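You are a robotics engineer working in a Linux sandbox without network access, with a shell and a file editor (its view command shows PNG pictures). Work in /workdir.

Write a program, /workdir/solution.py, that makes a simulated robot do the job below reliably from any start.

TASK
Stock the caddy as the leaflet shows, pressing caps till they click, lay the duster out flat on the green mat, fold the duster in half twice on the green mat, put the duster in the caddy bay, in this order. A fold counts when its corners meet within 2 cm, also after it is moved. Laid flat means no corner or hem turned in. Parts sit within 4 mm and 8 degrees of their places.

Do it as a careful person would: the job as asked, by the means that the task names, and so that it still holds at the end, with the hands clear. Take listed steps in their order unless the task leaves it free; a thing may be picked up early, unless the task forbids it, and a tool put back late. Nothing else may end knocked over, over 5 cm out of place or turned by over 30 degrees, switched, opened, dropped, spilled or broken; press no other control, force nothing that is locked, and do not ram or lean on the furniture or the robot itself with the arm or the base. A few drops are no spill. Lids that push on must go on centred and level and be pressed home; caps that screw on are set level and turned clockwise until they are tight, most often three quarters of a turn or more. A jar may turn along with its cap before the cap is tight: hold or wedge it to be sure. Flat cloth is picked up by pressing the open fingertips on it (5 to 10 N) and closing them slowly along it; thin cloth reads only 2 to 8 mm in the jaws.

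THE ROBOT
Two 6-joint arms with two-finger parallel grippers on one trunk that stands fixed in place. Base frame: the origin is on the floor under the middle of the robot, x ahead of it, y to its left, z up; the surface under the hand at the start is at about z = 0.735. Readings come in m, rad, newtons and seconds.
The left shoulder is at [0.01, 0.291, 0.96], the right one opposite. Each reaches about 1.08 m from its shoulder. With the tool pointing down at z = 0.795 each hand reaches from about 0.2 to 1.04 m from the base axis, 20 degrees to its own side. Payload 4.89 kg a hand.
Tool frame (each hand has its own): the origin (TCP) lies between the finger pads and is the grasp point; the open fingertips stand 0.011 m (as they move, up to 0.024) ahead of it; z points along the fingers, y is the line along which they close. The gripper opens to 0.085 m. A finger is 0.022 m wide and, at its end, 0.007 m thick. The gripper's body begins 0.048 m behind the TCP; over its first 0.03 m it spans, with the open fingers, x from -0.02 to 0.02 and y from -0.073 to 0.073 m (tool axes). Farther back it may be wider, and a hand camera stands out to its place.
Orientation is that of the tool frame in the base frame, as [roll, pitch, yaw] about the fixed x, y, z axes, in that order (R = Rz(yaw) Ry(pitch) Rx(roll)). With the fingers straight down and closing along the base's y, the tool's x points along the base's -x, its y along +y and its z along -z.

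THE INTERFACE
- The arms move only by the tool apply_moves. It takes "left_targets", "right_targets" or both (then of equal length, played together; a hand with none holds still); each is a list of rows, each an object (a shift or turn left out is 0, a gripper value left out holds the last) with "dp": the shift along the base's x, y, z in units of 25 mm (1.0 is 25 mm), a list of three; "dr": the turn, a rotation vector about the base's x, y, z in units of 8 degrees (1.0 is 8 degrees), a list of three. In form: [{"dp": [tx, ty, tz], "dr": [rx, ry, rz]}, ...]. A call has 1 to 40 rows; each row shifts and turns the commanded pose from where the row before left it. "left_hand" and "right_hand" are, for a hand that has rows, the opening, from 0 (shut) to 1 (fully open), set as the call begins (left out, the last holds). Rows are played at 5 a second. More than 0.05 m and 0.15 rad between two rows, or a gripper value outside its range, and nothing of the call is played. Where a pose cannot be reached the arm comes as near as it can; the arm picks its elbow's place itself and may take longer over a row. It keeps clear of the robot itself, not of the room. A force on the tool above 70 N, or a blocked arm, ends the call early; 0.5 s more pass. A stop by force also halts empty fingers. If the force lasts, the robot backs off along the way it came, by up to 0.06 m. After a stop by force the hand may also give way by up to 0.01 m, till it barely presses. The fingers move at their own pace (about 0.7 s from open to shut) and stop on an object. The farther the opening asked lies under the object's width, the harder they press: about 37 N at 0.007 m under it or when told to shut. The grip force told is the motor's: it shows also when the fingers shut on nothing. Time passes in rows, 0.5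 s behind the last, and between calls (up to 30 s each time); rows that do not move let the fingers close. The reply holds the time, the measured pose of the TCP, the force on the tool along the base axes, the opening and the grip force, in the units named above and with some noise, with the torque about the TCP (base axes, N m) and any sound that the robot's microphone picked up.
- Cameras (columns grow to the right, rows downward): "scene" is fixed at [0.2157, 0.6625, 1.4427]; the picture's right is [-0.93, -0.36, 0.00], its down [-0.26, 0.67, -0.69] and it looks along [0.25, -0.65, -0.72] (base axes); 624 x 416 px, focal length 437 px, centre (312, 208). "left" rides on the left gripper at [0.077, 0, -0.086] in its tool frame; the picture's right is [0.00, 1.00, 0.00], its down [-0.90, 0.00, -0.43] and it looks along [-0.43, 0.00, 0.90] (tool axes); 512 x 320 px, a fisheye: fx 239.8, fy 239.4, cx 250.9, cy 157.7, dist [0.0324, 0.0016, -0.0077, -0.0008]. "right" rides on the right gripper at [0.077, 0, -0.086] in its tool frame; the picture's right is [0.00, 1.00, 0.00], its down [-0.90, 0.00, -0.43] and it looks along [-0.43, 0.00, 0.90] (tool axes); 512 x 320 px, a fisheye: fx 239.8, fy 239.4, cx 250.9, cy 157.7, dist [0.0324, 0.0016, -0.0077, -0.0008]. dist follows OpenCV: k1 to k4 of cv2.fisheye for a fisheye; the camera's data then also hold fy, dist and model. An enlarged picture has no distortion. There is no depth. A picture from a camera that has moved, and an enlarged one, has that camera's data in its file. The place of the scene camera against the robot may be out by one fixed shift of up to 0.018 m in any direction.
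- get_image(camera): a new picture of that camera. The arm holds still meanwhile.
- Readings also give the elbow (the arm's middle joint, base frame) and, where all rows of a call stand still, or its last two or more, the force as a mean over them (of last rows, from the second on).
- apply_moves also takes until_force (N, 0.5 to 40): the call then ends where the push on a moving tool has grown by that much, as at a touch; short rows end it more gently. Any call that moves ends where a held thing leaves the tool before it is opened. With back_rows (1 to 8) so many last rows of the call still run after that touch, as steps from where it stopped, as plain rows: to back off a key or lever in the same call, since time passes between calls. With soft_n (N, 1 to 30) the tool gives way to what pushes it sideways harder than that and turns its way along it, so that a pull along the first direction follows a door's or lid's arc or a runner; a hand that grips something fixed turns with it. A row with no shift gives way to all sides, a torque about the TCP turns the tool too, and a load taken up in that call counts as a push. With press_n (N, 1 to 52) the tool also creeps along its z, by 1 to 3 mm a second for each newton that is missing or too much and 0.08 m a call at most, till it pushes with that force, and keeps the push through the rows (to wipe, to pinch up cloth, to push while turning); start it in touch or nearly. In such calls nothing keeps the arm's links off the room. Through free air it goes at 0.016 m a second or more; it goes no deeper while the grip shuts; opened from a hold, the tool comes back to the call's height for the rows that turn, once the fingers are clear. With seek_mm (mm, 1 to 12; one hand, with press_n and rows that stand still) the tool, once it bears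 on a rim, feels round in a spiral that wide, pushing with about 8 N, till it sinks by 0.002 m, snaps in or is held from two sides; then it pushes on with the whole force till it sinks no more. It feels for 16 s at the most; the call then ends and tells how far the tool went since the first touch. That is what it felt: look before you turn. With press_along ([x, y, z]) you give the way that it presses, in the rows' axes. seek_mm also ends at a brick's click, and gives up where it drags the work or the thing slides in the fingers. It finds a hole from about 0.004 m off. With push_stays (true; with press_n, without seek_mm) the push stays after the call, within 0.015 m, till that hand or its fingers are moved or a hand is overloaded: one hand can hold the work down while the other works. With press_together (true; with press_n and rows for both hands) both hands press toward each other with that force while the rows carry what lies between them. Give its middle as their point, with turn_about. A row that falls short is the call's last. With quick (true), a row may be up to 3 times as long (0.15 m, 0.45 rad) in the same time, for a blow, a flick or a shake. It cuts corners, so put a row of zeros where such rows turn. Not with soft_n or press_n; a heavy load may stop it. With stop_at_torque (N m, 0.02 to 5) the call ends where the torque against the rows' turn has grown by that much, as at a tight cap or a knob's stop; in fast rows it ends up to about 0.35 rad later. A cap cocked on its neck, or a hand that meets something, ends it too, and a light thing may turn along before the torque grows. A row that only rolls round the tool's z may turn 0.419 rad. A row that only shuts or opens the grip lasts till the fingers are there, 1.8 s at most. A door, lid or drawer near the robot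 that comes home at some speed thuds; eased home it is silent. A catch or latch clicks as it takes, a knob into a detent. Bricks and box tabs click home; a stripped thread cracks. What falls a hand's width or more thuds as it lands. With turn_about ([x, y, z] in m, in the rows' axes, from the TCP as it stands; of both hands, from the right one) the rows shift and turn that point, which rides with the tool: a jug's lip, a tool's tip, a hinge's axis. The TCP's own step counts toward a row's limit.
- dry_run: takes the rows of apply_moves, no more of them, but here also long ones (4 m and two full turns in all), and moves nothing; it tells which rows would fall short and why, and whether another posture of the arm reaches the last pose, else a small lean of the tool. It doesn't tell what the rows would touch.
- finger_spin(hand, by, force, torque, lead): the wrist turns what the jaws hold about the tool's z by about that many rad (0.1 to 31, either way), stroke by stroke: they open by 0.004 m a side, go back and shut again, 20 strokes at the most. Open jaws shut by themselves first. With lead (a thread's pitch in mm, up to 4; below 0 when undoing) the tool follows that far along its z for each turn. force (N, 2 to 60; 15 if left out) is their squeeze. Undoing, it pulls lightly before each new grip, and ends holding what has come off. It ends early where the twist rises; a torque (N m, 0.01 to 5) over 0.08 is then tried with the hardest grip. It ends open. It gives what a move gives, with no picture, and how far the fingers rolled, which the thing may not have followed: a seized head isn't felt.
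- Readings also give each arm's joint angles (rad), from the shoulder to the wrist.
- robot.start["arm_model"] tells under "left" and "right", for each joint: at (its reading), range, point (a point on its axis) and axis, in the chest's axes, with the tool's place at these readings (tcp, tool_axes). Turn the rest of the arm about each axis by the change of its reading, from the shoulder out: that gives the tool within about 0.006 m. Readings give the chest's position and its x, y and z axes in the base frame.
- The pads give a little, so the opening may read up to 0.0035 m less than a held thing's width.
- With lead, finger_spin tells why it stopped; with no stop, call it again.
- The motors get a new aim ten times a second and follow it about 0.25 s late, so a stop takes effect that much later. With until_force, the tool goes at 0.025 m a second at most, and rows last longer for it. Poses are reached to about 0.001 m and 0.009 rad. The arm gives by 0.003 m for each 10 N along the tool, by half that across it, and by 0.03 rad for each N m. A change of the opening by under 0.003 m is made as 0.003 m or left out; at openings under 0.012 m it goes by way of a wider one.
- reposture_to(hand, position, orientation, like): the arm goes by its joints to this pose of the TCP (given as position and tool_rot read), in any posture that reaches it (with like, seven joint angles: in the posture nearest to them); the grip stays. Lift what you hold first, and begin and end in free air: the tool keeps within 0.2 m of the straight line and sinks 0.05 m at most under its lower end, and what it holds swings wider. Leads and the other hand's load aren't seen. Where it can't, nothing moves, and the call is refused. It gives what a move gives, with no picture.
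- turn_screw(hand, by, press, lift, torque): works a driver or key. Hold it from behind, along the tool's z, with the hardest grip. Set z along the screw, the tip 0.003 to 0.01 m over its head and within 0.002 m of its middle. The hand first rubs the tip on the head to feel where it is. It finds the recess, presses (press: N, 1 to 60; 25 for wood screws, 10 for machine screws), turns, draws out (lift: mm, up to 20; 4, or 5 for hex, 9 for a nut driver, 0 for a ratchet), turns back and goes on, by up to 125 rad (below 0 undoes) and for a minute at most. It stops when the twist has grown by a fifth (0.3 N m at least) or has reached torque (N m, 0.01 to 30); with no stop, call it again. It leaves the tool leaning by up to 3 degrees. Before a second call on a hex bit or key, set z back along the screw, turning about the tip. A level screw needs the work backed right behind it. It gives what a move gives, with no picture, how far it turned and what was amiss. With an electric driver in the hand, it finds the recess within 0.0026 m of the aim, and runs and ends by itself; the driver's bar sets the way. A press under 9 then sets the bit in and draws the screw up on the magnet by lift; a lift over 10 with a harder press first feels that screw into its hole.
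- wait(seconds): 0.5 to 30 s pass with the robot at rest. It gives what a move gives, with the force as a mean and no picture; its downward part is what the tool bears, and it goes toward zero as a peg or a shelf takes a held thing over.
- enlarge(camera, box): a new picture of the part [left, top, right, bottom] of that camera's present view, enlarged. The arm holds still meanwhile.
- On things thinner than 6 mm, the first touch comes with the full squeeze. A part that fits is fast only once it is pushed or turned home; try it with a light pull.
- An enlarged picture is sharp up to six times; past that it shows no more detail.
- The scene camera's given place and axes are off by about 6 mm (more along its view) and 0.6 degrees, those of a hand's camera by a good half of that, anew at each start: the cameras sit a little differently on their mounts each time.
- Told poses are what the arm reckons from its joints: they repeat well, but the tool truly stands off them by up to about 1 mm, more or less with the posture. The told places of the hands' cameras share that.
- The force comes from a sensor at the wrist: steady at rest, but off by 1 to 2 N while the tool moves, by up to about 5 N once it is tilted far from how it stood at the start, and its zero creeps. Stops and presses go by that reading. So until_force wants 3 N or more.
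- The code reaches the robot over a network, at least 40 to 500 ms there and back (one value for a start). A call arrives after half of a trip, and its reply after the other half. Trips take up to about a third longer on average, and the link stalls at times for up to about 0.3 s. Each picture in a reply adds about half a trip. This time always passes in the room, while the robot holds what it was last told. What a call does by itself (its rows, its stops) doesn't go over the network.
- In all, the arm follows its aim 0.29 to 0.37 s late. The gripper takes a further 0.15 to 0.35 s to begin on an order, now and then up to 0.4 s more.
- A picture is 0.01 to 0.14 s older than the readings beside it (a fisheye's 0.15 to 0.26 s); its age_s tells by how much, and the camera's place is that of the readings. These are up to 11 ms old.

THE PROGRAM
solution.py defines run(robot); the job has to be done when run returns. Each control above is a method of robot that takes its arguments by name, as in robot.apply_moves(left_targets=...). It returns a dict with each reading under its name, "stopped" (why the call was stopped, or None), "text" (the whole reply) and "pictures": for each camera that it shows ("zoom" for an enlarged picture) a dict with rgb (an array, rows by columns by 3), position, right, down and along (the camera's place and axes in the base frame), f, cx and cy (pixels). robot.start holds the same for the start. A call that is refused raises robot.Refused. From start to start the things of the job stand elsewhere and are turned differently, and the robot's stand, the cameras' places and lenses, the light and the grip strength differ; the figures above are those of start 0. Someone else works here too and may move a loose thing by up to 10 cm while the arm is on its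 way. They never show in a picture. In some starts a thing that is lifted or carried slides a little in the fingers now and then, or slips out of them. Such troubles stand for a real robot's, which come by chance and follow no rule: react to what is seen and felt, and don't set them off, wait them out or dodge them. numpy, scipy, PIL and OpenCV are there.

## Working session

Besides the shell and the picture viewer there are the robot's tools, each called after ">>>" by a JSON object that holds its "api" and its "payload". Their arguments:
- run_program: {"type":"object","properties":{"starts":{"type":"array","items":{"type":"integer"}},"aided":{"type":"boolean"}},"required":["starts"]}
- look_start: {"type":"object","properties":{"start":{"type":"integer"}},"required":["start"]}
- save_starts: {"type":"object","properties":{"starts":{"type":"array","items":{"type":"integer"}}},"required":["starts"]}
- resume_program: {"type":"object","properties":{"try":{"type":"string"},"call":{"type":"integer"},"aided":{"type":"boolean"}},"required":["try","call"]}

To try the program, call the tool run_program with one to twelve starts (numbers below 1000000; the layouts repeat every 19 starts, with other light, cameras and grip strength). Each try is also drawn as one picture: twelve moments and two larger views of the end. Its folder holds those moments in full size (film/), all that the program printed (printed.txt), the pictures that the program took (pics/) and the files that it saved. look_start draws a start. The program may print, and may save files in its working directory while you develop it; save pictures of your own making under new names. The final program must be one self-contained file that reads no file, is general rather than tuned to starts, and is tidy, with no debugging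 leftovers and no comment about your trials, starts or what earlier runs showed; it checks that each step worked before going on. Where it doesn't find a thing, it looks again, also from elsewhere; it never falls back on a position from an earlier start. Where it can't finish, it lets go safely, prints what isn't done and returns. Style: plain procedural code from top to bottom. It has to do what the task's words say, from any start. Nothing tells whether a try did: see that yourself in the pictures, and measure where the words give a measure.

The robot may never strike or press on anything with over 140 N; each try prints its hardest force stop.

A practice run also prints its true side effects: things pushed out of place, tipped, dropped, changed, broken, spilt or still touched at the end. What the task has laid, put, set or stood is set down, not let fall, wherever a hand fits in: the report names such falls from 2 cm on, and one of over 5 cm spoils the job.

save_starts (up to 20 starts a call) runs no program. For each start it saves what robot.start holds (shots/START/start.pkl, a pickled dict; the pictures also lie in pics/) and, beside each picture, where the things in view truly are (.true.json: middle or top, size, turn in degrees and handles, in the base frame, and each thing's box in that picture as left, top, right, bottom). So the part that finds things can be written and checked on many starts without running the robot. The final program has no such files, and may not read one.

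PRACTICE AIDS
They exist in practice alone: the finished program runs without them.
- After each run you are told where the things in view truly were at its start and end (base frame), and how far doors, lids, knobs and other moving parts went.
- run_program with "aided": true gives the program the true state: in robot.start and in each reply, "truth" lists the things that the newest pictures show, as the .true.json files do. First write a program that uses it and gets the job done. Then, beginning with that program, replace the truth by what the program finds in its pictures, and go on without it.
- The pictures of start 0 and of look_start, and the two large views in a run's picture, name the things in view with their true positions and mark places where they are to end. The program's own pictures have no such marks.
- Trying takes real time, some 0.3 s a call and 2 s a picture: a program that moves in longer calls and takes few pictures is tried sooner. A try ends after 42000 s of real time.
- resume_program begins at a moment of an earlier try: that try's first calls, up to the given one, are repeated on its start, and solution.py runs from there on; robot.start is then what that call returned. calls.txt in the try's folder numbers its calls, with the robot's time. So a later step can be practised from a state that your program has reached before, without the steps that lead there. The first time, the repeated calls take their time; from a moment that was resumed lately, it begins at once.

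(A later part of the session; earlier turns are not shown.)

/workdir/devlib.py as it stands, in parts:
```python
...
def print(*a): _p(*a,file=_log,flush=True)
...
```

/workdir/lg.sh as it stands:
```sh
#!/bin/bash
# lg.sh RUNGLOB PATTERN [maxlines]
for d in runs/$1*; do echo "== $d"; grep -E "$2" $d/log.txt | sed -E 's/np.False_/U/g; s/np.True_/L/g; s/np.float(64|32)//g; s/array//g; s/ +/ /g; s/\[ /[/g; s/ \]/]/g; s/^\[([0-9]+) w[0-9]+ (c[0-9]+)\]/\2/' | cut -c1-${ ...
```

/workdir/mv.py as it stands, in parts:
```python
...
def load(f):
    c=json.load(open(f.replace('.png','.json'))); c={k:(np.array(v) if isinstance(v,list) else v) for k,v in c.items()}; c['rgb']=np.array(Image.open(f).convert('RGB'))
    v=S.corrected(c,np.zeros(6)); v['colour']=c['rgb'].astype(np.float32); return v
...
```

```bash
cd /workdir && d=$(ls -d runs/081_start83*); echo $d; ls $d | head -80; tail -30 $d/log.txt | cut -c1-260; sed -n '795,806p' $d/calls.txt | cut -c1-400; cat src/dev*.py 2>/dev/null | head -150; ls src
```

```text
runs/081_start83
calls.txt
clutter_070.png
clutter_118.png
clutter_164.png
clutter_217.png
clutter_252.png
clutter_283.png
clutter_292.png
clutter_296.png
clutter_313.png
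clutter_322.png
clutter_326.png
clutter_353.png
clutter_389.png
film
film.png
log.txt
mat_029.png
mat_033.png
peek_792.png
pics
plan_443.png
plan_463.png
plan_473.png
plan_500.png
plan_527.png
plan_554.png
plan_581.png
plan_605.png
plan_636.png
plan_640.png
plan_660.png
plan_687.png
plan_696.png
plan_726.png
plan_748.png
plan_761.png
plan_783.png
printed.txt
solution.py
views
[1346 w6599 c805] TXT hardest press of base, trunk or arm so far: 81 N
[1348 w6599 c805] TROUBLE ^^^^^^^^
  File "solution.py", line 1302, in carry
    return bool(stops) and move(*stops, **pace)
                           ~~~~^^^^^^^^^^^^^^^^
  File "solution.py", line 192, in move
    if play(route(stops, **pace), jaws):
       ~~~~^^^^^^^^^^^^^^^^^^^^^^^^^^^^
  File "solution.py", line 162, in play
    raise RuntimeError("an arm ran into something")
RuntimeError: an arm ran into something

[1348 w6599 c805] FAILED Traceback (most recent call last):
  File "solution.py", line 1942, in run
    pack_duster(); log("DONE"); spread_log()
    ~~~~~~~~~~~^^
  File "solution.py", line 1704, in pack_duster
    raise RuntimeError("the duster won't come right")
RuntimeError: the duster won't come right

[1348 w6626 c806] STOP stopped in row 10 (right hand): the held thing left the tool; the commanded pose is now the measured one
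[1348 w6626 c806] TXT the right forearm leant on something, up to 29 N
[1348 w6626 c806] TXT hardest press of base, trunk or arm so far: 81 N
[1351 w6655 c808] TXT the right forearm leant on something, up to 5 N
[1351 w6655 c808] TXT hardest press of base, trunk or arm so far: 81 N
[1356 w6660 c809] TXT hardest press of base, trunk or arm so far: 81 N
[1357 w6663 c810] track [2.4 4.2 0. ] 5.0 0.135 0.073
[1357 w6663 c810] HOME [-0.01  -0.216  0.   ]
[1357 w6663 c810]  SPREAD  285 [255, 269, 75, 227] [[-119, 49, -59], [-31, 35, 180], [82, -5, -61], [69, -79, -61]]
[1357 w6687 c811] TXT hardest press of base, trunk or arm so far: 81 N
795 1323.9 s apply_moves
796 1330.0 s apply_moves
797 1330.2 s get_image
798 1330.6 s dry_run
799 1336.8 s apply_moves
800 1337.1 s dry_run
801 1341.9 s apply_moves
802 1342.1 s dry_run
803 1346.1 s apply_moves
804 1346.3 s dry_run
805 1348.2 s apply_moves
806 1350.9 s apply_moves
import os, time, pickle, traceback
_log = open("log.txt", "a"); _t0 = time.time(); _n = [0]
def log(*a): print(f"[{bot['now']['t']:.0f} w{time.time()-_t0:.0f} c{_n[0]}]", *a, file=_log, flush=True)
def log_picture(name, colour): cv2.imwrite(f"{name}_{_n[0]:03d}.png", np.clip(colour, 0, 255).astype(np.uint8)[..., ::-1])
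TAG = [""]
def log_view(view):
    d = {k: v for k, v in view.items() if k not in ("rgb", "colour")}
    d["png"] = cv2.imencode(".png", view["rgb"])[1]; d["tag"] = TAG[0]; d["truth"] = dict(TRUTH); d["now"] = {k: v for k, v in bot["now"].items() if k.startswith(("left_", "right_"))}
    d["mount"] = dict(bot["mount"]); d["balance"] = dict(bot["balance"])
    os.makedirs("views", exist_ok=True); pickle.dump(d, open(f"views/{_n[0]:03d}.pkl", "wb"))
TRUTH = {}
def log_truth(tag, hand):
    if not TRUTH: return
    if hand: bot["robot"].get_image(camera="scene")
    d = TRUTH.get("duster")
    if d:
        k = np.array(d["own_corners"])
        log(" T", tag, d["lies_open"], d["top_z"], np.round((k - (here(hand)[:3] if hand else 0)) * 1000).astype(int).tolist())
TN = {'bottle':'cleaner bottle','tube':'swab tube','brush':'dusting brush','blower':'air blower'}
def log_error(name, item):
    t = TRUTH.get(TN.get(name, name))
    if t: log(" T err", ((middle_of(item) - t["centre"]) * 1000).round(1), t["tilt"])
def log_caddy(name):
    t = TRUTH.get("caddy bay")
    if t: log(" T caddy", ((bot["caddy"]["place"] - t["top"]) * 1000).round(1)[:2], np.degrees(wrap(bearing(bot["caddy"]["axes"][:, 0]) - np.radians(t["yaw"] + 90))).round(1))
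def log_held(name, held):
    t = TRUTH.get(TN.get(name, name))
    if t: log(" T held", ((np.array(t["centre"]) - middle_of(held)) @ tool_axes(here("right")) * 1000).round(1), t["tilt"])
def log_placed(name):
    if not TRUTH: return
    bot["robot"].get_image(camera="right"); t = TRUTH.get(TN.get(name, name))
    log(" T placed", name, ((np.array(t["centre"]) - socket_point(name)) @ bot["caddy"]["axes"] * 1000).round(1), t["tilt"])
def startno(): return int(os.getcwd().split("start")[-1].split("_")[0])
class Spy:
    def __init__(s, r):
        s.r = r; s.start = r.start; s.Refused = r.Refused; s.seen(r.start)
    def seen(s, got):
        for t in got.get("truth") or []: TRUTH[t["name"]] = t
    def __getattr__(s, name):
        def call(**k):
            got = getattr(s.r, name)(**k); _n[0] += 1; s.seen(got)
            if got.get("stopped") and "as was asked" not in got["stopped"]: log("STOP", got["stopped"][:260])
            if name == "dry_run":
                if "every row" not in got["text"]: log("DRY", got["text"][:140])
            elif name not in ("enlarge", "get_image"):
                for l in got["text"].split("\n"):
                    if not l.startswith(("t:", "left_", "right_", "chest", "stopped", "left joints allow", "right joints allow", "stops so far")): log("TXT", l[:220])
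            return got
        return call
def dev_begin(robot):
    robot = Spy(robot)
    lens = {h: robot.start["pictures"].get(h) or robot.get_image(camera=h)["pictures"][h] for h in SIDE}
    bot.update(robot=robot, now=robot.start if "left_position" in robot.start else robot.r.wait(seconds=0.5), lens=lens,
               survey=[], lays=[], clicks=0, stocked=[], mount={h: np.zeros(6) for h in SIDE}, balance={h: np.ones(3, np.float32) for h in SIDE})
    return robot
def log_stop(attempt):
    if attempt >= bot.get("most", 99): raise RuntimeError("enough")
PEEK = [False]
def log_peek(hand, size=0.12):
    if PEEK[0]: log_picture("peek", np.rot90(look(hand, fingertips(here(hand)), size)["rgb"], 2))
def log_caddy_state():
    if not TRUTH: return
    bot["robot"].get_image(camera="right"); t = TRUTH["cleaning caddy"]
    log(" T caddy", t["centre"], t["yaw"], t.get("tilt"), gap("right"), force("right"), bot["now"]["right_wrist_torque"])
STEPS = [0]
def log_stage(stage, tries):
    STEPS[0] += 1; log("STAGE", stage, tries)
    if STEPS[0] > bot.get("most", 99) or stage == 0 and time.time() - _t0 > 60 * bot.get("minutes", 999): raise KeyError("enough")
LEV = {}
def log_lever(hands, zero):
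    out = []
    for h in hands:
        w = np.array([*bot["now"][h + "_force"], *bot["now"][h + "_wrist_torque"]])
        if zero: LEV[h] = w
        else:
            w = w - LEV[h]; ax = tool_axes(here(h)); out.append((h[0], round(w[2], 1), round(1000 * (w[3:] @ ax[:, 0]) / max(w[2], 1)), round(1000 * (here(h)[2] - 0.7594), 1), round(length(here(h)[4:]), 1)))
    if out: log("lever", out)
def log_sides(rim, packet):
    if not packet: return
    log_offs("packet"); park("right"); mid = rim.mean(0)
    log_picture("diag", np.rot90(look_from("left", at_height(mid, 0.745), 0.33, -2.2, 0.62, field=0.7)["rgb"], 2))
def log_offs(tag):
    if TRUTH: offs(tag)
def log_side():
    if not PEEK[0]: return
    p = bot.setdefault("scene", None) or bot["robot"].get_image(camera="scene")["pictures"]["scene"]; bot["scene"] = p
    u, v = project(dict(p, origin=p["position"], axes=np.array([p["right"], p["down"], p["along"]]).T), mat_point(0.03, -0.03, 0.79))
    log_picture("scene", bot["robot"].enlarge(camera="scene", box=[float(u - 65), float(v - 65), float(u + 65), float(v + 65)])["pictures"]["zoom"]["rgb"])
cal.txt
dev_head.py
m_data.py
m_drag.py
m_fold.py
m_full.py
m_job.py
m_lift.py
m_loop.py
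m_move.py
m_none.py
m_pics.py
m_scoop.py
m_scoop049.py
m_spread.py
m_stock.py
m_tent.py
m_two.py
m_x.py
old_air.py
p1_base.py
p2_parts.py
p3_cloth.py
p4_fold.py
p5_run.py
x_head.py
```

View /workdir/runs/081_start83/film.png

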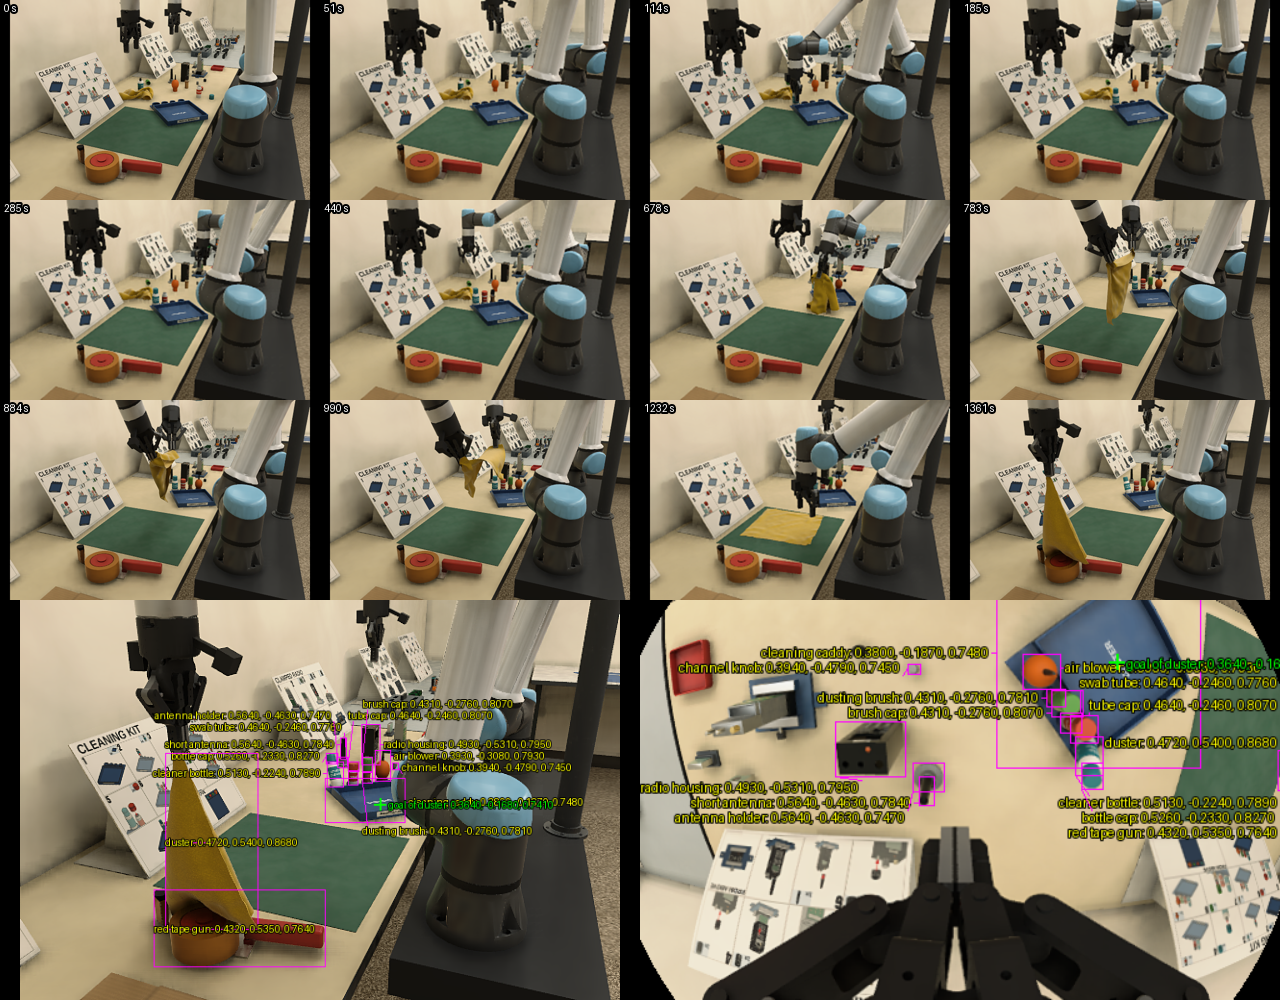

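```bash
cd /workdir && d=runs/081_start83; grep -nE "c(78[0-9]|79[0-9])\]" $d/log.txt | cut -c1-300; ls $d/pics | tail -8; cat src/x_head.py | head -80; cat $d/printed.txt | tail
```

```text
245:[1307 w6204 c783]  T view 0.51 0.757 [[334, 236, 738], [334, 244, 753], [627, 241, 739], [629, 240, 738]]
246:[1307 w6204 c783] folded? 1 share 0.49 [-3.  2.  1.  1.] [1. 4. 3.] -3 3
247:[1307 w6204 c783] strip [-146.  146.    0.] [150. 148.   0.] [-127.    3.   23.]
248:[1312 w6247 c786]  T stood 0.41 0.853 [[-68, 77, -108], [-65, 79, -95], [224, 84, -109], [226, 83, -110]]
249:[1312 w6250 c787] DRY left hand would fall short: row 4, 5, 6, 7, 8 (row 4: the arm would meet the robot's body; short by 0.061 m and 0.0 rad; no clear posture re
250:[1312 w6252 c788] DRY left hand would fall short: row 5, 6, 7, 8 (row 5: the arm would meet the robot's body; short by 0.042 m and 0.0 rad; another posture of the
251:[1330 w6417 c796] straddled 0.0029 0.0023
252:[1330 w6421 c797]  T straddled 0.4 0.853 [[-20, 15, -38], [-7, 23, -27], [270, 23, -42], [278, 18, -42]]
253:[1330 w6483 c799] STOP stopped in row 24 (right hand): the arm was blocked (forearm on something outside); the commanded pose is now the measured one
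254:[1330 w6483 c799] TXT the right forearm leant on something, up to 82 N
255:[1330 w6483 c799] TXT hardest press of base, trunk or arm so far: 81 N
256:[1337 w6483 c799] TROUBLE ^^^^^^^^
846_scene.json
846_scene.png
852_zoom.json
852_zoom.png
857_scene.json
857_scene.png
870_zoom.json
870_zoom.png
CAL = {18: ([0.00311, 0.00152, -0.00999, 0.00363, 0.00712, -0.0039], [0.968, 1, 1.053], [0.653, 0.187], 87.2),
       0: ([-0.00022, 0.00058, -0.00804, -2e-05, -0.00046, 0.00359], [0.983, 1, 1.019], [0.457, 0.171], 3.8),
       6: ([-0.0035, -0.00146, 0.00242, 0.00205, -0.00036, 0.00177], [0.957, 1, 1.013], [0.49, 0.339], 6.3)}
def setup(robot):
    robot = dev_begin(robot); robot.get_image(camera="scene")
    mount, balance, spot, angle = CAL2.get(startno()) or CAL[startno()]
    if isinstance(mount, list): mount, balance = {"left": mount}, {"left": balance}
    for h in mount: bot["mount"][h] = np.array(mount[h]); bot["balance"][h] = np.array(balance[h], np.float32)
    spot = at_height(spot, MAT_TOP)
    bot["mat"] = {"middle": spot, "centre": np.clip([0.52, 0.15, MAT_TOP], spot - [0.035, 0.03, 0.0], spot + [0.03, 0.0, 0.0]), "yaw": wrap(np.radians(angle), np.pi / 2)}
    t = TRUTH.get("cleaning caddy") or {"centre": spot + [-0.04, -0.44, 0], "yaw": 115}; a = np.radians(t["yaw"] + 90)
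    bot["caddy"] = thing(CADDY, at_height(t["centre"], TABLE) - 0.0245 * heading(a), spin(a))
    return robot
def side_shot(name):
    c = np.array(TRUTH["duster"]["centre"]); p = bot["robot"].get_image(camera="scene")["pictures"]["scene"]
    u, v = project(dict(p, origin=p["position"], axes=np.array([p["right"], p["down"], p["along"]]).T), c)
    u, v = np.clip(u, 110, 514), np.clip(v, 90, 326)
    log_picture(name, bot["robot"].enlarge(camera="scene", box=[float(u - 110), float(v - 90), float(u + 110), float(v + 90)])["pictures"]["zoom"]["rgb"])
def peek(spot, toward, name="peek"):
    v = look_from("left", at_height(spot, 0.75), 0.26, toward, 0.9, field=0.8); log_picture(name, v["rgb"])
def runno(): return int(os.path.basename(os.getcwd())[:3])
def spread_log(tag=""):
    k = np.array(TRUTH["duster"]["own_corners"]); d = length(k[:, None] - k[None])
    log(" SPREAD", tag, round(d.max() * 1000), [round(d[i, (i + 1) % 4] * 1000) for i in range(4)], np.round((k - k.mean(0)) * 1000).astype(int).tolist())
def offs(tag):
    bot["robot"].get_image(camera="scene"); t = TRUTH["duster"]; k = np.array(t["own_corners"]); d = length(k[:, None] - k[None])
    a = bearing(k.mean(0) - t["centre"]) - np.pi / 4
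    log(" OFF", tag, round(d.max() * 1000), np.round((k - [*k.mean(0)[:2], k[:, 2].min()]) @ spin(a) * 1000).astype(int).tolist(), t["top_z"])
trying again: an arm ran into something
trying again: an arm ran into something
trying again: an arm ran into something
trying again: an arm ran into something
```

```bash
cd /workdir && grep -n "def forearm" -A28 src/p2_parts.py; grep -n "^SOCKETS\|^CADDY\|^PARTS" -A7 src/p2_parts.py | head -50; cat mock.py; python3 - <<'E'
import pickle,glob
s=pickle.load(open(sorted(glob.glob('shots/*/start.pkl'))[0],'rb'))
import pprint; m=s['arm_model']['right']
print(type(m)); pprint.pprint(m,width=200,compact=True)
E
```

```text
340:def forearm(where):
341-    """Points along the underside of the right wrist and forearm, which hang low when the fingers lean outward."""
342-    wrist = where[:3] - 0.242 * tool_axes(where)[:, 2]
343-    outward = heading(easy_yaw("right", wrist))
344-    aside = np.cross(outward, UP)
345-    joint = wrist + 0.1 * unit(np.cross(tool_axes(where)[:, 2], aside))
346-    return joint + block((-30, 20), range(0, 161, 40), [-55]) @ np.array([outward, aside, UP])
347-
348-
349-def crowding(plan, where, opening):
350-    """How much of the clutter lies under the low parts of the right arm at that pose, and how much cloth between its pads."""
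351-    busy, cloth, corner = plan
352-    reach = opening * 500
353-    fingers = block((-11, 0, 11), (-reach - 10, -reach, reach, reach + 10), (20, 0, -20))
354-    points, between = (where[:3] + own @ tool_axes(where).T
355-                       for own in (np.vstack([fingers, HAND]), block([0], np.linspace(-reach, reach, 31), [0])))
356-    points = np.vstack([points, forearm(where)])
357-    lowness = np.clip((TABLE + 0.13 - points[:, 2]) / 0.1, 0, 1) ** 2 + 0.1 * (points[:, 2] < TABLE + 0.125)
358-    return (lowness @ ndimage.map_coordinates(busy, ((corner - points)[:, :2] / 0.003).T, order=1, cval=0.2)
359-            + 3 * ndimage.map_coordinates(cloth, ((corner - between)[:, :2] / 0.003).T, order=1).sum())
360-
361-
362-# ---------------------------------------------------------------- stocking the caddy
363-
364-def grip_on(name, item, yaw, lean):
365-    if lies(item):
366-        return pose(point_of(item, PARTS[name]["waist"] * UP) + 0.015 * UP, yaw, lean)
367-    return pose(point_of(item, PARTS[name]["grip"] * UP), yaw, lean)
368-
14:PARTS = {
15-    "bottle": dict(socket=0, lead=0.014, grip=0.058, waist=0.040, width=0.034, shape=turned(
16-        (None, (0, 17), (22, 17)), ("teal", (22, 17), (60, 17)), (None, (60, 17), (68, 17), (72.5, 13)),
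17-        ("black", (72.5, 6.5), (82, 6.3), (88, 5)))),
18-    "bottle cap": dict(socket=0, lead=0.016, onto="bottle", seat=0.0725, grip=0.028, waist=0.0125, width=0.027, shape=turned(
19-        ("teal", (0, 13.3), (21.5, 13.3), (25, 11.5)))),
20-    "tube": dict(socket=1, lead=0.014, grip=0.055, waist=0.033, width=0.028, shape=turned(
21-        (None, (0, 14), (23, 14)), ("red", (23, 14), (50, 14)), (None, (50, 14), (57, 14)),
--
37:SOCKETS = np.array([[125.7, 74.0, 6.0], [125.7, 26.0, 6.0], [125.7, -18.2, 6.0], [125.7, -68.3, 6.0]]) / 1000
38:CADDY = [("blue", block((-101, 101), (-101, 101), (0, 24.8))), ("blue", block((101, 150), (-101, 101), (0, 5))),
39-         *[("blue", turned((None, (0, radius), (14, radius)))[0][1] + socket)
40-           for socket, radius in zip(SOCKETS, (21, 18, 15, 17.5))]]
41-
42-# Ways in which a fit may shift and turn a thing.
43-SHIFT_X, SHIFT_Y, SHIFT_Z, TURN_X, TURN_Y, TURN_Z = np.eye(6)
44-
45-
# flow check of solution.py with a stub robot (no physics)
import os,sys,pickle,numpy as np,cv2
os.makedirs('/tmp/mk/000_start0',exist_ok=True); src=open('/workdir/solution.py').read(); os.chdir('/tmp/mk/000_start0')
if os.path.exists('log.txt'): os.remove('log.txt')
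G={}; exec(src,G); globals().update({k:v for k,v in G.items() if not k.startswith('__')})
P={h:parked(h) for h in SIDE}; W={h:0.085 for h in SIDE}; TR=[]
def _play(paths,jaws=None,**o):
    for h,p in paths.items():
        for r in rows_through(P[h],p): assert np.linalg.norm(r['dp'])*.025<=.0501 and np.linalg.norm(r['dr'])*np.radians(8)<=.1501,(h,r)
        P[h]=np.array(p[-1] if 'until_force' not in o else p[len(p)*2//3])
    for h,w in (jaws or {}).items(): W[h]=max(w,0.0024)
    TR.append((paths,jaws,o))
G.update(play=_play,here=lambda h:P[h].copy(),gap=lambda h:W[h],force=lambda h:np.zeros(3),short_hands=lambda *s:[])
bot.update(now={'t':0},lays=[],stocked=[],mat=dict(middle=np.array([.53,.2,.737]),centre=np.array([.52,.18,.737]),yaw=0.),caddy=thing(CADDY,[.45,-.24,.735],spin(-1)))
def stored(run,n):
    d=pickle.load(open(f'/workdir/runs/{run}/views/{n:03d}.pkl','rb')); d['rgb']=cv2.imdecode(d['png'],1)
    h=min(SIDE,key=lambda h:np.linalg.norm(d['now'][h+'_position']-np.array(d['position'])))
    d['colour']=d['rgb'].astype(np.float32)*d['balance'][h]; return corrected(d,d['mount'][h])
<class 'dict'>
{'at': [-0.514, -0.00227, 0.0, 1.85563, 1.85354, 1.5708, -0.51435],
 'axis': [[0.0, 0.0, 1.0], [0.4916, 0.8708, 0.0], [0.0, 0.0, 0.0], [0.4916, 0.8708, 0.0], [-0.4916, -0.8708, 0.0], [-0.8708, 0.4916, -0.0001], [0.0001, 0.0, -1.0]],
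 'point': [[0.06, -0.42, 0.0], [0.1278, -0.2998, 0.0], [0.1278, -0.2998, 0.0], [0.0626, -0.4134, 0.425], [0.3904, -0.5985, 0.3157], [0.4529, -0.4879, 0.3157], [0.54, -0.5371, 0.2157]],
 'range': [[-2.96706, 2.96706], [-1.65806, 1.95477], [0.0, 0.0], [0.03491, 2.86234], [-1.15192, 4.76475], [-2.96706, 2.96706], [-3.05433, 3.05433]],
 'slides': [False, False, False, False, False, False, False],
 'tcp': [0.54, -0.5371, 0.0736],
 'tool_axes': [[-1.0, -0.0003, -0.0001], [-0.0003, 1.0, 0.0], [0.0001, 0.0, -1.0]]}
```

```bash
cd /workdir && W=150 ./lg.sh 081 "wall|T caddy \[0|HOME|leant|DONE" 11 | grep -v "^c[0-9]* TXT hard" | head -120
```

```text
== runs/081_start76
c431 wall 1 0.04 -1.02 [0.0002 0.0001 -0.0001] [0.1 0. -0.1]
c432 wall gap 0.0041 [-0.5 1. -0.4] [-0.03, -0.24, -0.01]
c434 T caddy [0.417, -0.155, 0.759] -88.0 6 0.0048 [0.2 -0.3 -6.6] [0.53, 0.12, -0.02]
c437 T caddy [0.41, -0.274, 0.758] -146.0 6 0.0051 [0.4 1.1 -5.9] [0.06, -0.36, 0.1]
c748 wall 1 0.04 1.01 [0.0014 0.0002 0.0004] [0.3 0.3 -0.6]
c749 wall gap 0.0041 [-1.2 0.5 -0.3] [0.01, -0.01, 0.07]
c751 T caddy [0.41, -0.274, 0.758] -146.0 6 0.0051 [0.3 0.5 -6.3] [0.3, -0.3, -0.04]
c754 T caddy [0.417, -0.155, 0.758] -88.0 6 0.0051 [0.8 -0.2 -5.4] [0.33, 0.11, -0.08]
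c762 HOME [0. 0. 0.]
== runs/081_start79
c682 T caddy [0.479, -0.253, 0.758] 115.0 6 0.0047 [-1.1 0.3 -4.8] [-0.17, -0.25, -0.02]
c684 T caddy [0.48, -0.158, 0.759] 71.0 6 0.0053 [-0.9 -2.6 -3.8] [-0.18, 0.06, 0.34]
c695 wall 1 0.04 -1.36 [-0. 0. -0.0001] [-0.1 0.2 -0.1]
c696 wall gap 0.004 [-1.3 -0.6 1.3] [0.01, 0.21, 0.11]
c698 T caddy [0.482, -0.157, 0.758] 70.0 6 0.0053 [-0.1 1.1 -5.1] [-0.21, 0.17, -0.06]
c700 T caddy [0.481, -0.151, 0.758] 64.0 6 0.0053 [-1.7 -0.3 -4.] [-0.29, -0.05, 0.24]
c711 wall 1 0.04 -1.26 [-0.0004 -0.0003 -0.0001] [-0.9 0. 0.2]
c712 wall gap 0.004 [0.3 -0.7 0.4] [0.04, 0.01, 0.02]
c714 T caddy [0.481, -0.154, 0.758] 65.0 6 0.0047 [-0.1 0.7 -4.9] [-0.17, 0.17, -0.01]
c716 T caddy [0.479, -0.152, 0.758] 63.0 6 0.0053 [-0.4 -0.9 -4.] [-0.21, 0.11, 0.11]
c720 HOME [0.022 -0.064 0.]
== runs/081_start81
c334 wall 1 0.04 0.52 [-0. 0. 0.] [-0.5 0.5 -0.2]
c335 wall gap 0.004 [0.3 -1. 0.6] [-0.05, -0.04, 0.11]
c337 T caddy [0.469, -0.05, 0.766] 176.0 2 0.0044 [-0.7 0.7 -6.6] [-0.1, -0.61, -0.03]
c339 T caddy [0.502, -0.207, 0.766] -154.0 2 0.0044 [-0.5 0.4 -6.] [0.25, -0.52, 0.0]
c643 DONE
c651 wall 1 0.04 -0.52 [-0.0006 -0.0004 -0.0006] [0. 1.1 -0.7]
c652 wall gap 0.004 [1.2 0.8 -0.1] [-0.08, 0.05, 0.0]
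c654 T caddy [0.502, -0.207, 0.764] -154.0 3 0.0044 [0.1 0.6 -6.] [0.19, -0.46, -0.02]
c656 T caddy [0.47, -0.052, 0.763] 176.0 3 0.0044 [0.3 0.8 -7.1] [-0.11, -0.52, -0.01]
c664 HOME [0. 0. 0.]
== runs/081_start82
c339 wall -1 0.04 2.0 [-0.0006 -0.0002 -0.0002] [-0.1 -0.7 0.3]
c340 wall gap 0.0041 [0.9 -0.7 -0.2] [0.06, 0.04, 0.0]
c342 T caddy [0.452, 0.02, 0.759] 2.0 6 0.0051 [0.4 -0.3 -5.6] [0.05, -0.37, 0.01]
c345 T caddy [0.456, -0.108, 0.758] 116.0 6 0.0051 [0.1 0.1 -4.2] [0.38, 0.21, -0.02]
c679 DONE
c688 wall -1 0.04 -2.01 [0.0005 0.0009 0.0006] [0. -1.3 -0.4]
c689 wall gap 0.0041 [0. -1.5 2.7] [0.13, 0.09, -0.01]
c691 T caddy [0.457, -0.108, 0.757] 116.0 6 0.0049 [0.4 -0.4 -5.2] [0.51, 0.23, 0.03]
c694 T caddy [0.45, 0.013, 0.759] 5.0 5 0.0057 [-2.1 -2.9 -5.] [-0.01, -0.34, 0.65]
c702 HOME [0.003 -0.008 0.]
== runs/081_start83
c420 wall gap 0.0039 [-0.7 -0.7 -0.2] [-0.02, 0.07, 0.02]
c422 T caddy [0.386, -0.002, 0.759] -138.0 6 0.0052 [0. 0.2 -5.1] [0.36, -0.2, 0.01]
c425 T caddy [0.369, -0.221, 0.758] -151.0 7 0.0057 [0.8 0.6 -4.3] [0.05, -0.33, 0.13]
c799 TXT the right forearm leant on something, up to 82 N
c801 TXT the right forearm leant on something, up to 65 N
c803 TXT the right forearm leant on something, up to 97 N
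c805 TXT the right forearm leant on something, up to 78 N
 pack_duster(); log("DONE"); spread_log()
c806 TXT the right forearm leant on something, up to 29 N
c808 TXT the right forearm leant on something, up to 5 N
c810 HOME [-0.01 -0.216 0.]
== runs/081_start85
c698 T caddy [0.503, -0.215, 0.759] 114.0 6 0.0052 [-0.3 -0.2 -5.5] [-0.16, -0.37, -0.05]
c700 T caddy [0.499, -0.096, 0.759] 83.0 6 0.0048 [-0.1 -1.9 -4.5] [-0.27, -0.09, 0.22]
c711 wall 1 0.04 -1.06 [-0.0006 -0. -0.0004] [-0.2 -0.2 0.1]
c712 wall gap 0.004 [-0.8 -1.8 2.1] [0.01, 0.3, -0.04]
c714 T caddy [0.498, -0.095, 0.76] 83.0 6 0.0052 [0.4 -0.7 -5.2] [-0.32, 0.05, -0.08]
c716 T caddy [0.496, -0.088, 0.76] 81.0 6 0.0052 [-0.8 -2.3 -4.9] [-0.28, 0.11, 0.21]
c727 wall 1 0.04 -1.02 [0.0001 0.0002 -0.0004] [-0.3 -0.4 0.9]
c728 wall gap 0.004 [0.4 -2.8 0.4] [-0.01, -0.37, -0.03]
c730 T caddy [0.496, -0.09, 0.758] 81.0 6 0.0052 [-0.7 0. -5.4] [-0.4, -0.11, 0.0]
c732 T caddy [0.495, -0.089, 0.759] 80.0 7 0.0052 [0. -1.6 -4.6] [-0.28, -0.03, 0.11]
c736 HOME [0.012 -0.086 0.]
== runs/081_start86
c406 T caddy [0.4 1.] -0.1
c423 wall 1 0.04 0.4 [0.0003 0.0003 0.0002] [0. -0.1 1.1]
c424 wall gap 0.004 [-0.5 0. 0.9] [-0.03, 0.01, -0.03]
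c426 T caddy [0.56, -0.126, 0.759] -173.0 6 0.0053 [-0.4 0. -5.4] [0.14, -0.49, -0.02]
c428 T caddy [0.514, -0.307, 0.759] -151.0 6 0.0053 [0.1 -0.4 -4.5] [0.28, -0.36, -0.05]
c698 DONE
c706 wall 1 0.04 -0.4 [0.0005 -0.0003 0.0003] [-0.7 -0.3 0.]
c707 wall gap 0.004 [-0.7 -0.6 0.] [0.06, -0.1, -0.02]
c709 T caddy [0.514, -0.307, 0.758] -151.0 6 0.0048 [-0.8 -0.6 -5.6] [0.15, -0.42, -0.04]
c711 T caddy [0.56, -0.124, 0.758] -173.0 6 0.0048 [0.6 0. -4.8] [-0.02, -0.42, 0.07]
c719 HOME [-0.001 0.002 0.]
== runs/081_start88
c79 T caddy [0.5 0.9] -0.3
c381 wall 1 0.04 -0.32 [-0.0001 -0.0011 -0.0001] [0.4 0. 0.6]
c382 wall gap 0.004 [0.5 0.6 0.9] [0.02, -0.06, 0.04]
c384 T caddy [0.511, -0.045, 0.759] -133.0 6 0.0052 [0.3 0.9 -4.1] [0.17, -0.18, -0.06]
c387 T caddy [0.502, -0.208, 0.758] -151.0 6 0.0052 [1.1 -0.3 -4.1] [0.07, -0.23, 0.17]
c814 wall 1 0.04 0.31 [-0.0004 -0.0006 0.0003] [0.6 -0.9 0.]
c815 wall gap 0.004 [1.3 0. 0.3] [0.05, 0.13, -0.04]
c817 T caddy [0.502, -0.207, 0.758] -151.0 6 0.0052 [1.1 0.6 -4.4] [0.2, -0.18, -0.06]
c820 T caddy [0.511, -0.044, 0.758] -134.0 6 0.0052 [0. -1. -4.6] [0.34, -0.13, -0.12]
c828 HOME [0. -0. 0.]
== runs/081_start90
c380 wall -1 0.04 1.62 [0.0002 0.0003 0.0008] [0.1 0. 0.2]
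c381 wall gap 0.004 [0.7 -0.2 0.2] [0.11, 0.06, 0.0]
c383 T caddy [0.535, 0.064, 0.759] 19.0 6 0.0053 [0. -0.7 -5.7] [0.16, -0.57, 0.01]
c386 T caddy [0.54, -0.127, 0.758] 111.0 6 0.0053 [0.7 -0.7 -5.3] [0.5, 0.13, -0.09]
c714 wall -1 0.04 -1.62 [0.0003 0.0005 0.0003] [0.4 -0.1 0.6]
c715 wall gap 0.004 [0. -0.1 1.3] [-0.03, 0.15, -0.11]
c727 wall -1 0.04 -1.62 [0.0004 -0.0001 0.] [0.4 0.2 0.3]
c728 wall gap 0.004 [-0.6 1.8 0.1] [-0.01, 0.02, 0.0]
c730 T caddy [0.541, -0.128, 0.758] 112.0 6 0.0048 [-0.1 -0.3 -5.4] [0.55, 0.14, -0.02]
c733 T caddy [0.537, 0.063, 0.759] 19.0 6 0.0048 [-0.4 0.2 -5.5] [0.05, -0.47, 0.09]
c741 HOME [0.001 -0.001 0.]
== runs/081_start92
c366 wall 1 0.04 -0.43 [0. -0.0004 0.0002] [0.1 0.6 1.]
c367 wall gap 0.004 [0.6 0.8 0.5] [-0.04, 0.02, 0.0]
c369 T caddy [0.447, -0.044, 0.758] -131.0 6 0.0052 [-0.3 0. -4.7] [0.16, -0.16, -0.1]
c372 T caddy [0.419, -0.237, 0.758] -155.0 6 0.0052 [1.4 0.4 -3.2] [0.05, -0.15, 0.17]
c725 TXT the right forearm leant on something, up to 7 N
c784 DONE
c792 wall 1 0.04 0.42 [-0.0006 -0.0006 -0.0001] [-0.6 1. 0.8]
c793 wall gap 0.004 [-0.1 0.9 0.3] [-0.13, -0.11, 0.04]
c795 T caddy [0.418, -0.236, 0.758] -155.0 6 0.0052 [-1.5 1. -4.4] [-0.1, -0.33, -0.15]
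c798 T caddy [0.445, -0.043, 0.758] -131.0 6 0.0052 [-2.3 0.1 -4.1] [0.03, -0.33, -0.21]
c806 HOME [0. 0.001 0.]
== runs/081_start93
c646 T caddy [0.427, -0.247, 0.758] 110.0 6 0.005 [-0.2 1.4 -4.8] [-0.46, -0.39, -0.02]
c649 T caddy [0.406, -0.087, 0.759] 100.0 5 0.005 [1.2 -3.5 -3.2] [-0.48, -0.29, 0.31]
c660 wall 1 0.04 -0.22 [-0.0003 0.0003 0.0004] [-0.4 1.3 1.5]
c661 wall gap 0.004 [1.6 -2.7 1.] [-0.17, 0.07, 0.07]
```

```bash
cd /workdir && grep -H "leant" runs/0[5-8]*/log.txt | sed -E 's/runs\///; s/\/log.txt:\[[0-9]+ w[0-9]+//' | cut -c1-110 | head -30; grep -E "c7(1[0-9]|2[0-9])\]" runs/081_start92/log.txt | cut -c1-160; for d in runs/081*; do echo $d $(grep -E "\] mat " $d/log.txt | tail -1 | cut -d']' -f2-); done; cat src/cal.txt | cut -c1-100 | head -5; cat build.py
```

```text
057_start27 c729] TXT the left forearm leant on something, up to 67 N
057_start27 c730] TXT the left forearm leant on something, up to 68 N
057_start27 c731] TXT the left forearm leant on something, up to 71 N
057_start27 c732] TXT the left forearm leant on something, up to 17 N
057_start27 c733] TXT the left forearm leant on something, up to 20 N
057_start27 c734] TXT the right wrist leant on something, up to 42 N
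066_start63 c301] TXT the right forearm leant on something, up to 73 N
081_start83 c799] TXT the right forearm leant on something, up to 82 N
081_start83 c801] TXT the right forearm leant on something, up to 65 N
081_start83 c803] TXT the right forearm leant on something, up to 97 N
081_start83 c805] TXT the right forearm leant on something, up to 78 N
081_start83 c806] TXT the right forearm leant on something, up to 29 N
081_start83 c808] TXT the right forearm leant on something, up to 5 N
081_start92 c725] TXT the right forearm leant on something, up to 7 N
081_start93 c574] TXT the left wrist leant on something, up to 32 N
[1254 w5746 c711]  T view 0.5 0.756 [[669, 210, 744], [385, 227, 745], [371, 228, 738], [661, 198, 739]]
[1254 w5746 c711] folded? 1 share 0.5 [-5.  6.  4.  7.] [1. 7. 6.] -2 5
[1254 w5746 c711] strip [-148.  146.    0.] [155. 151.   0.] [-126.    6.   23.]
[1259 w5777 c714]  T stood 0.39 0.847 [[229, 75, -103], [-43, 93, -85], [-64, 98, -96], [221, 63, -108]]
[1274 w5913 c722] straddled 0.0024 0.0028
[1274 w5915 c723]  T straddled 0.38 0.847 [[280, 2, -36], [1, 0, -27], [-15, 18, -33], [273, -10, -42]]
[1274 w6001 c725] TXT the right forearm leant on something, up to 7 N
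[1283 w6005 c726]  T placed 0.24 0.773 [[1, 39, -22], [-11, 19, -16], [0, 41, -5], [-5, 28, -35]]
runs/081_start76 mat [0.456 0.17 0.737] [417. 398.] 3.8
runs/081_start79 mat [0.503 0.189 0.737] [417. 396.] 6.2
runs/081_start81 mat [0.609 0.226 0.737] [395. 415.] 85.7
runs/081_start82 mat [0.484 0.338 0.737] [415. 396.] 6.2
runs/081_start83 mat [0.453 0.219 0.737] [397. 419.] 88.4
runs/081_start85 mat [0.543 0.23 0.737] [415. 395.] 4.2
runs/081_start86 mat [0.592 0.134 0.737] [395. 415.] 89.5
runs/081_start88 mat [0.586 0.23 0.737] [397. 415.] 88.8
runs/081_start90 mat [0.604 0.315 0.737] [416. 395.] 1.5
runs/081_start92 mat [0.533 0.197 0.737] [396. 415.] 84.8
runs/081_start93 mat [0.499 0.191 0.737] [394. 386.] 90.0
runs/081_start94 mat [0.653 0.189 0.737] [397. 417.] 87.3
{65: ({'left': [0.00202, -0.00554, -0.00177, -0.00083, -0.00734, 0.00841], 'right': [0.00025, 0.0037
import sys,os,re
parts=[f for f in ('p1_base','p2_parts','p3_cloth','p4_fold','p5_run') if os.path.exists(f'src/{f}.py')]
s='\n\n'.join(open(f'src/{f}.py').read() for f in parts)
if sys.argv[1]=='final':
    s=''.join(l for l in s.splitlines(True) if not re.match(r'\s*log(_\w+)?\(',l))
else:
    s+='\n\n'+open('src/dev_head.py').read()+'CAL2 = '+open('src/cal.txt').read()+'\n'+open('src/x_head.py').read()+'\n'+open(sys.argv[2]).read()
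compile(s,'solution.py','exec'); open('solution.py','w').write(s)
```

```bash
cd /workdir && grep -E "c5(5[5-9]|[67][0-9])\]" runs/081_start93/log.txt | cut -c1-200; grep -E "\] mat " runs/081_start93/log.txt; python3 - <<'E'
import json,glob
for s in range(19):
    for f in sorted(glob.glob(f'shots/{s}/**/*.true.json',recursive=True)):
        t=json.load(open(f)); t=t if isinstance(t,list) else t.get('things',t)
        n={x['name']:x for x in t}
        m=[k for k in n if 'mat' in k]
        if m and 'cleaning caddy' in n:
            c=n['cleaning caddy']; mm=n[m[0]]
            print(s,mm.get('centre') or mm.get('top'),mm.get('yaw'),'caddy',c['centre'][:2],(c['yaw']+90+180)%360-180); break
E
sed -n '570,578p' runs/081_start93/calls.txt
```

```text
[851 w3418 c560]  T view 0.49 0.757 [[376, 216, 748], [378, 215, 746], [669, 214, 738], [667, 211, 747]]
[851 w3418 c560] folded? 1 share 0.5 [-3.  2. -1.  3.] [1. 8. 3.] -2 5
[851 w3418 c560] strip [-147.  147.    0.] [152. 149.   0.] [-126.    1.   22.]
[855 w3451 c563]  T stood 0.41 0.855 [[-67, 93, -90], [-70, 86, -101], [221, 87, -109], [219, 84, -100]]
[872 w3606 c571] straddled 0.0026 0.0023
[872 w3608 c572]  T straddled 0.39 0.855 [[-10, 19, -26], [-8, 19, -32], [273, 20, -41], [272, 17, -33]]
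[872 w3699 c574] TXT the left wrist leant on something, up to 32 N
[880 w3701 c575]  T placed 0.24 0.772 [[1, 33, -5], [-8, 39, -6], [-6, 43, -35], [-5, 40, -29]]
[33 w62 c29] mat [0.499 0.191 0.737] [394. 386.] 90.0
0 [0.458, 0.171, 0.737] -86.0 caddy [0.417, -0.156] 2.0
1 [0.624, 0.196, 0.737] -87.0 caddy [0.565, -0.132] 3.0
2 [0.515, 0.222, 0.737] -85.0 caddy [0.475, -0.072] -130.0
3 [0.505, 0.19, 0.737] -84.0 caddy [0.483, -0.076] 82.0
4 [0.465, 0.179, 0.737] -89.0 caddy [0.434, -0.035] 105.0
5 [0.609, 0.227, 0.737] -94.0 caddy [0.469, -0.051] -94.0
6 [0.484, 0.338, 0.737] -84.0 caddy [0.45, 0.02] 91.0
7 [0.455, 0.22, 0.737] -91.0 caddy [0.384, -0.002] -49.0
8 [0.502, 0.304, 0.737] -90.0 caddy [0.427, 0.073] 77.0
9 [0.544, 0.23, 0.737] -86.0 caddy [0.499, 0.014] 112.0
10 [0.593, 0.134, 0.737] -91.0 caddy [0.559, -0.126] -83.0
11 [0.537, 0.274, 0.737] -93.0 caddy [0.452, 0.062] -16.0
12 [0.587, 0.231, 0.737] -91.0 caddy [0.51, -0.046] -43.0
13 [0.612, 0.288, 0.737] -84.0 caddy [0.543, 0.019] -82.0
14 [0.603, 0.316, 0.737] -88.0 caddy [0.534, 0.063] 109.0
15 [0.58, 0.242, 0.737] -84.0 caddy [0.554, -0.035] 155.0
16 [0.533, 0.199, 0.737] -95.0 caddy [0.445, -0.045] -41.0
17 [0.486, 0.192, 0.737] -90.0 caddy [0.398, -0.019] 178.0
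18 [0.653, 0.189, 0.737] -93.0 caddy [0.57, -0.133] -3.0
570 865.8 s apply_moves
571 871.8 s apply_moves
572 871.9 s get_image
573 872.1 s dry_run
574 880.3 s apply_moves
575 880.4 s get_image
576 880.6 s enlarge
577 882.2 s apply_moves
578 884.8 s apply_moves
```

```bash
cd /workdir && python3 ims.py 4 330 081 'diag' ; cat ims.py
```

```text
import sys,glob,re,cv2,numpy as np
# ims.py cols size RUN [skip-regex] : all saved pictures of a run in call order
cols,size=int(sys.argv[1]),int(sys.argv[2]); tiles=[]
fs=sorted([f for f in glob.glob(f'runs/{sys.argv[3]}*/*_[0-9]*.png') if re.search(sys.argv[4] if len(sys.argv)>4 else '.',f.split('/')[-1])],key=lambda f:(f.split('/')[1],int(re.findall(r'(\d+)\.png',f)[0])))
for f in fs:
    im=cv2.imread(f)
    if 'plan' in f:
        h=cv2.cvtColor(im,cv2.COLOR_BGR2HSV); m=np.argwhere((h[...,0]>19)&(h[...,0]<32)&(h[...,1]>140)); c=np.median(m,0).astype(int); half=110 if len(m)<30000 else 200
        im=cv2.copyMakeBorder(im,half,half,half,half,0)[c[0]:c[0]+2*half,c[1]:c[1]+2*half]
    im=cv2.resize(im,(size,size),interpolation=cv2.INTER_AREA if im.shape[0]>size else cv2.INTER_CUBIC)
    cv2.putText(im,f.split('start')[1][:-4],(3,14),0,0.45,(255,255,255),1); tiles.append(im)
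while len(tiles)%cols: tiles.append(np.zeros_like(tiles[0]))
cv2.imwrite('v/b.png',np.vstack([np.hstack(tiles[i:i+cols]) for i in range(0,len(tiles),cols)]))
```

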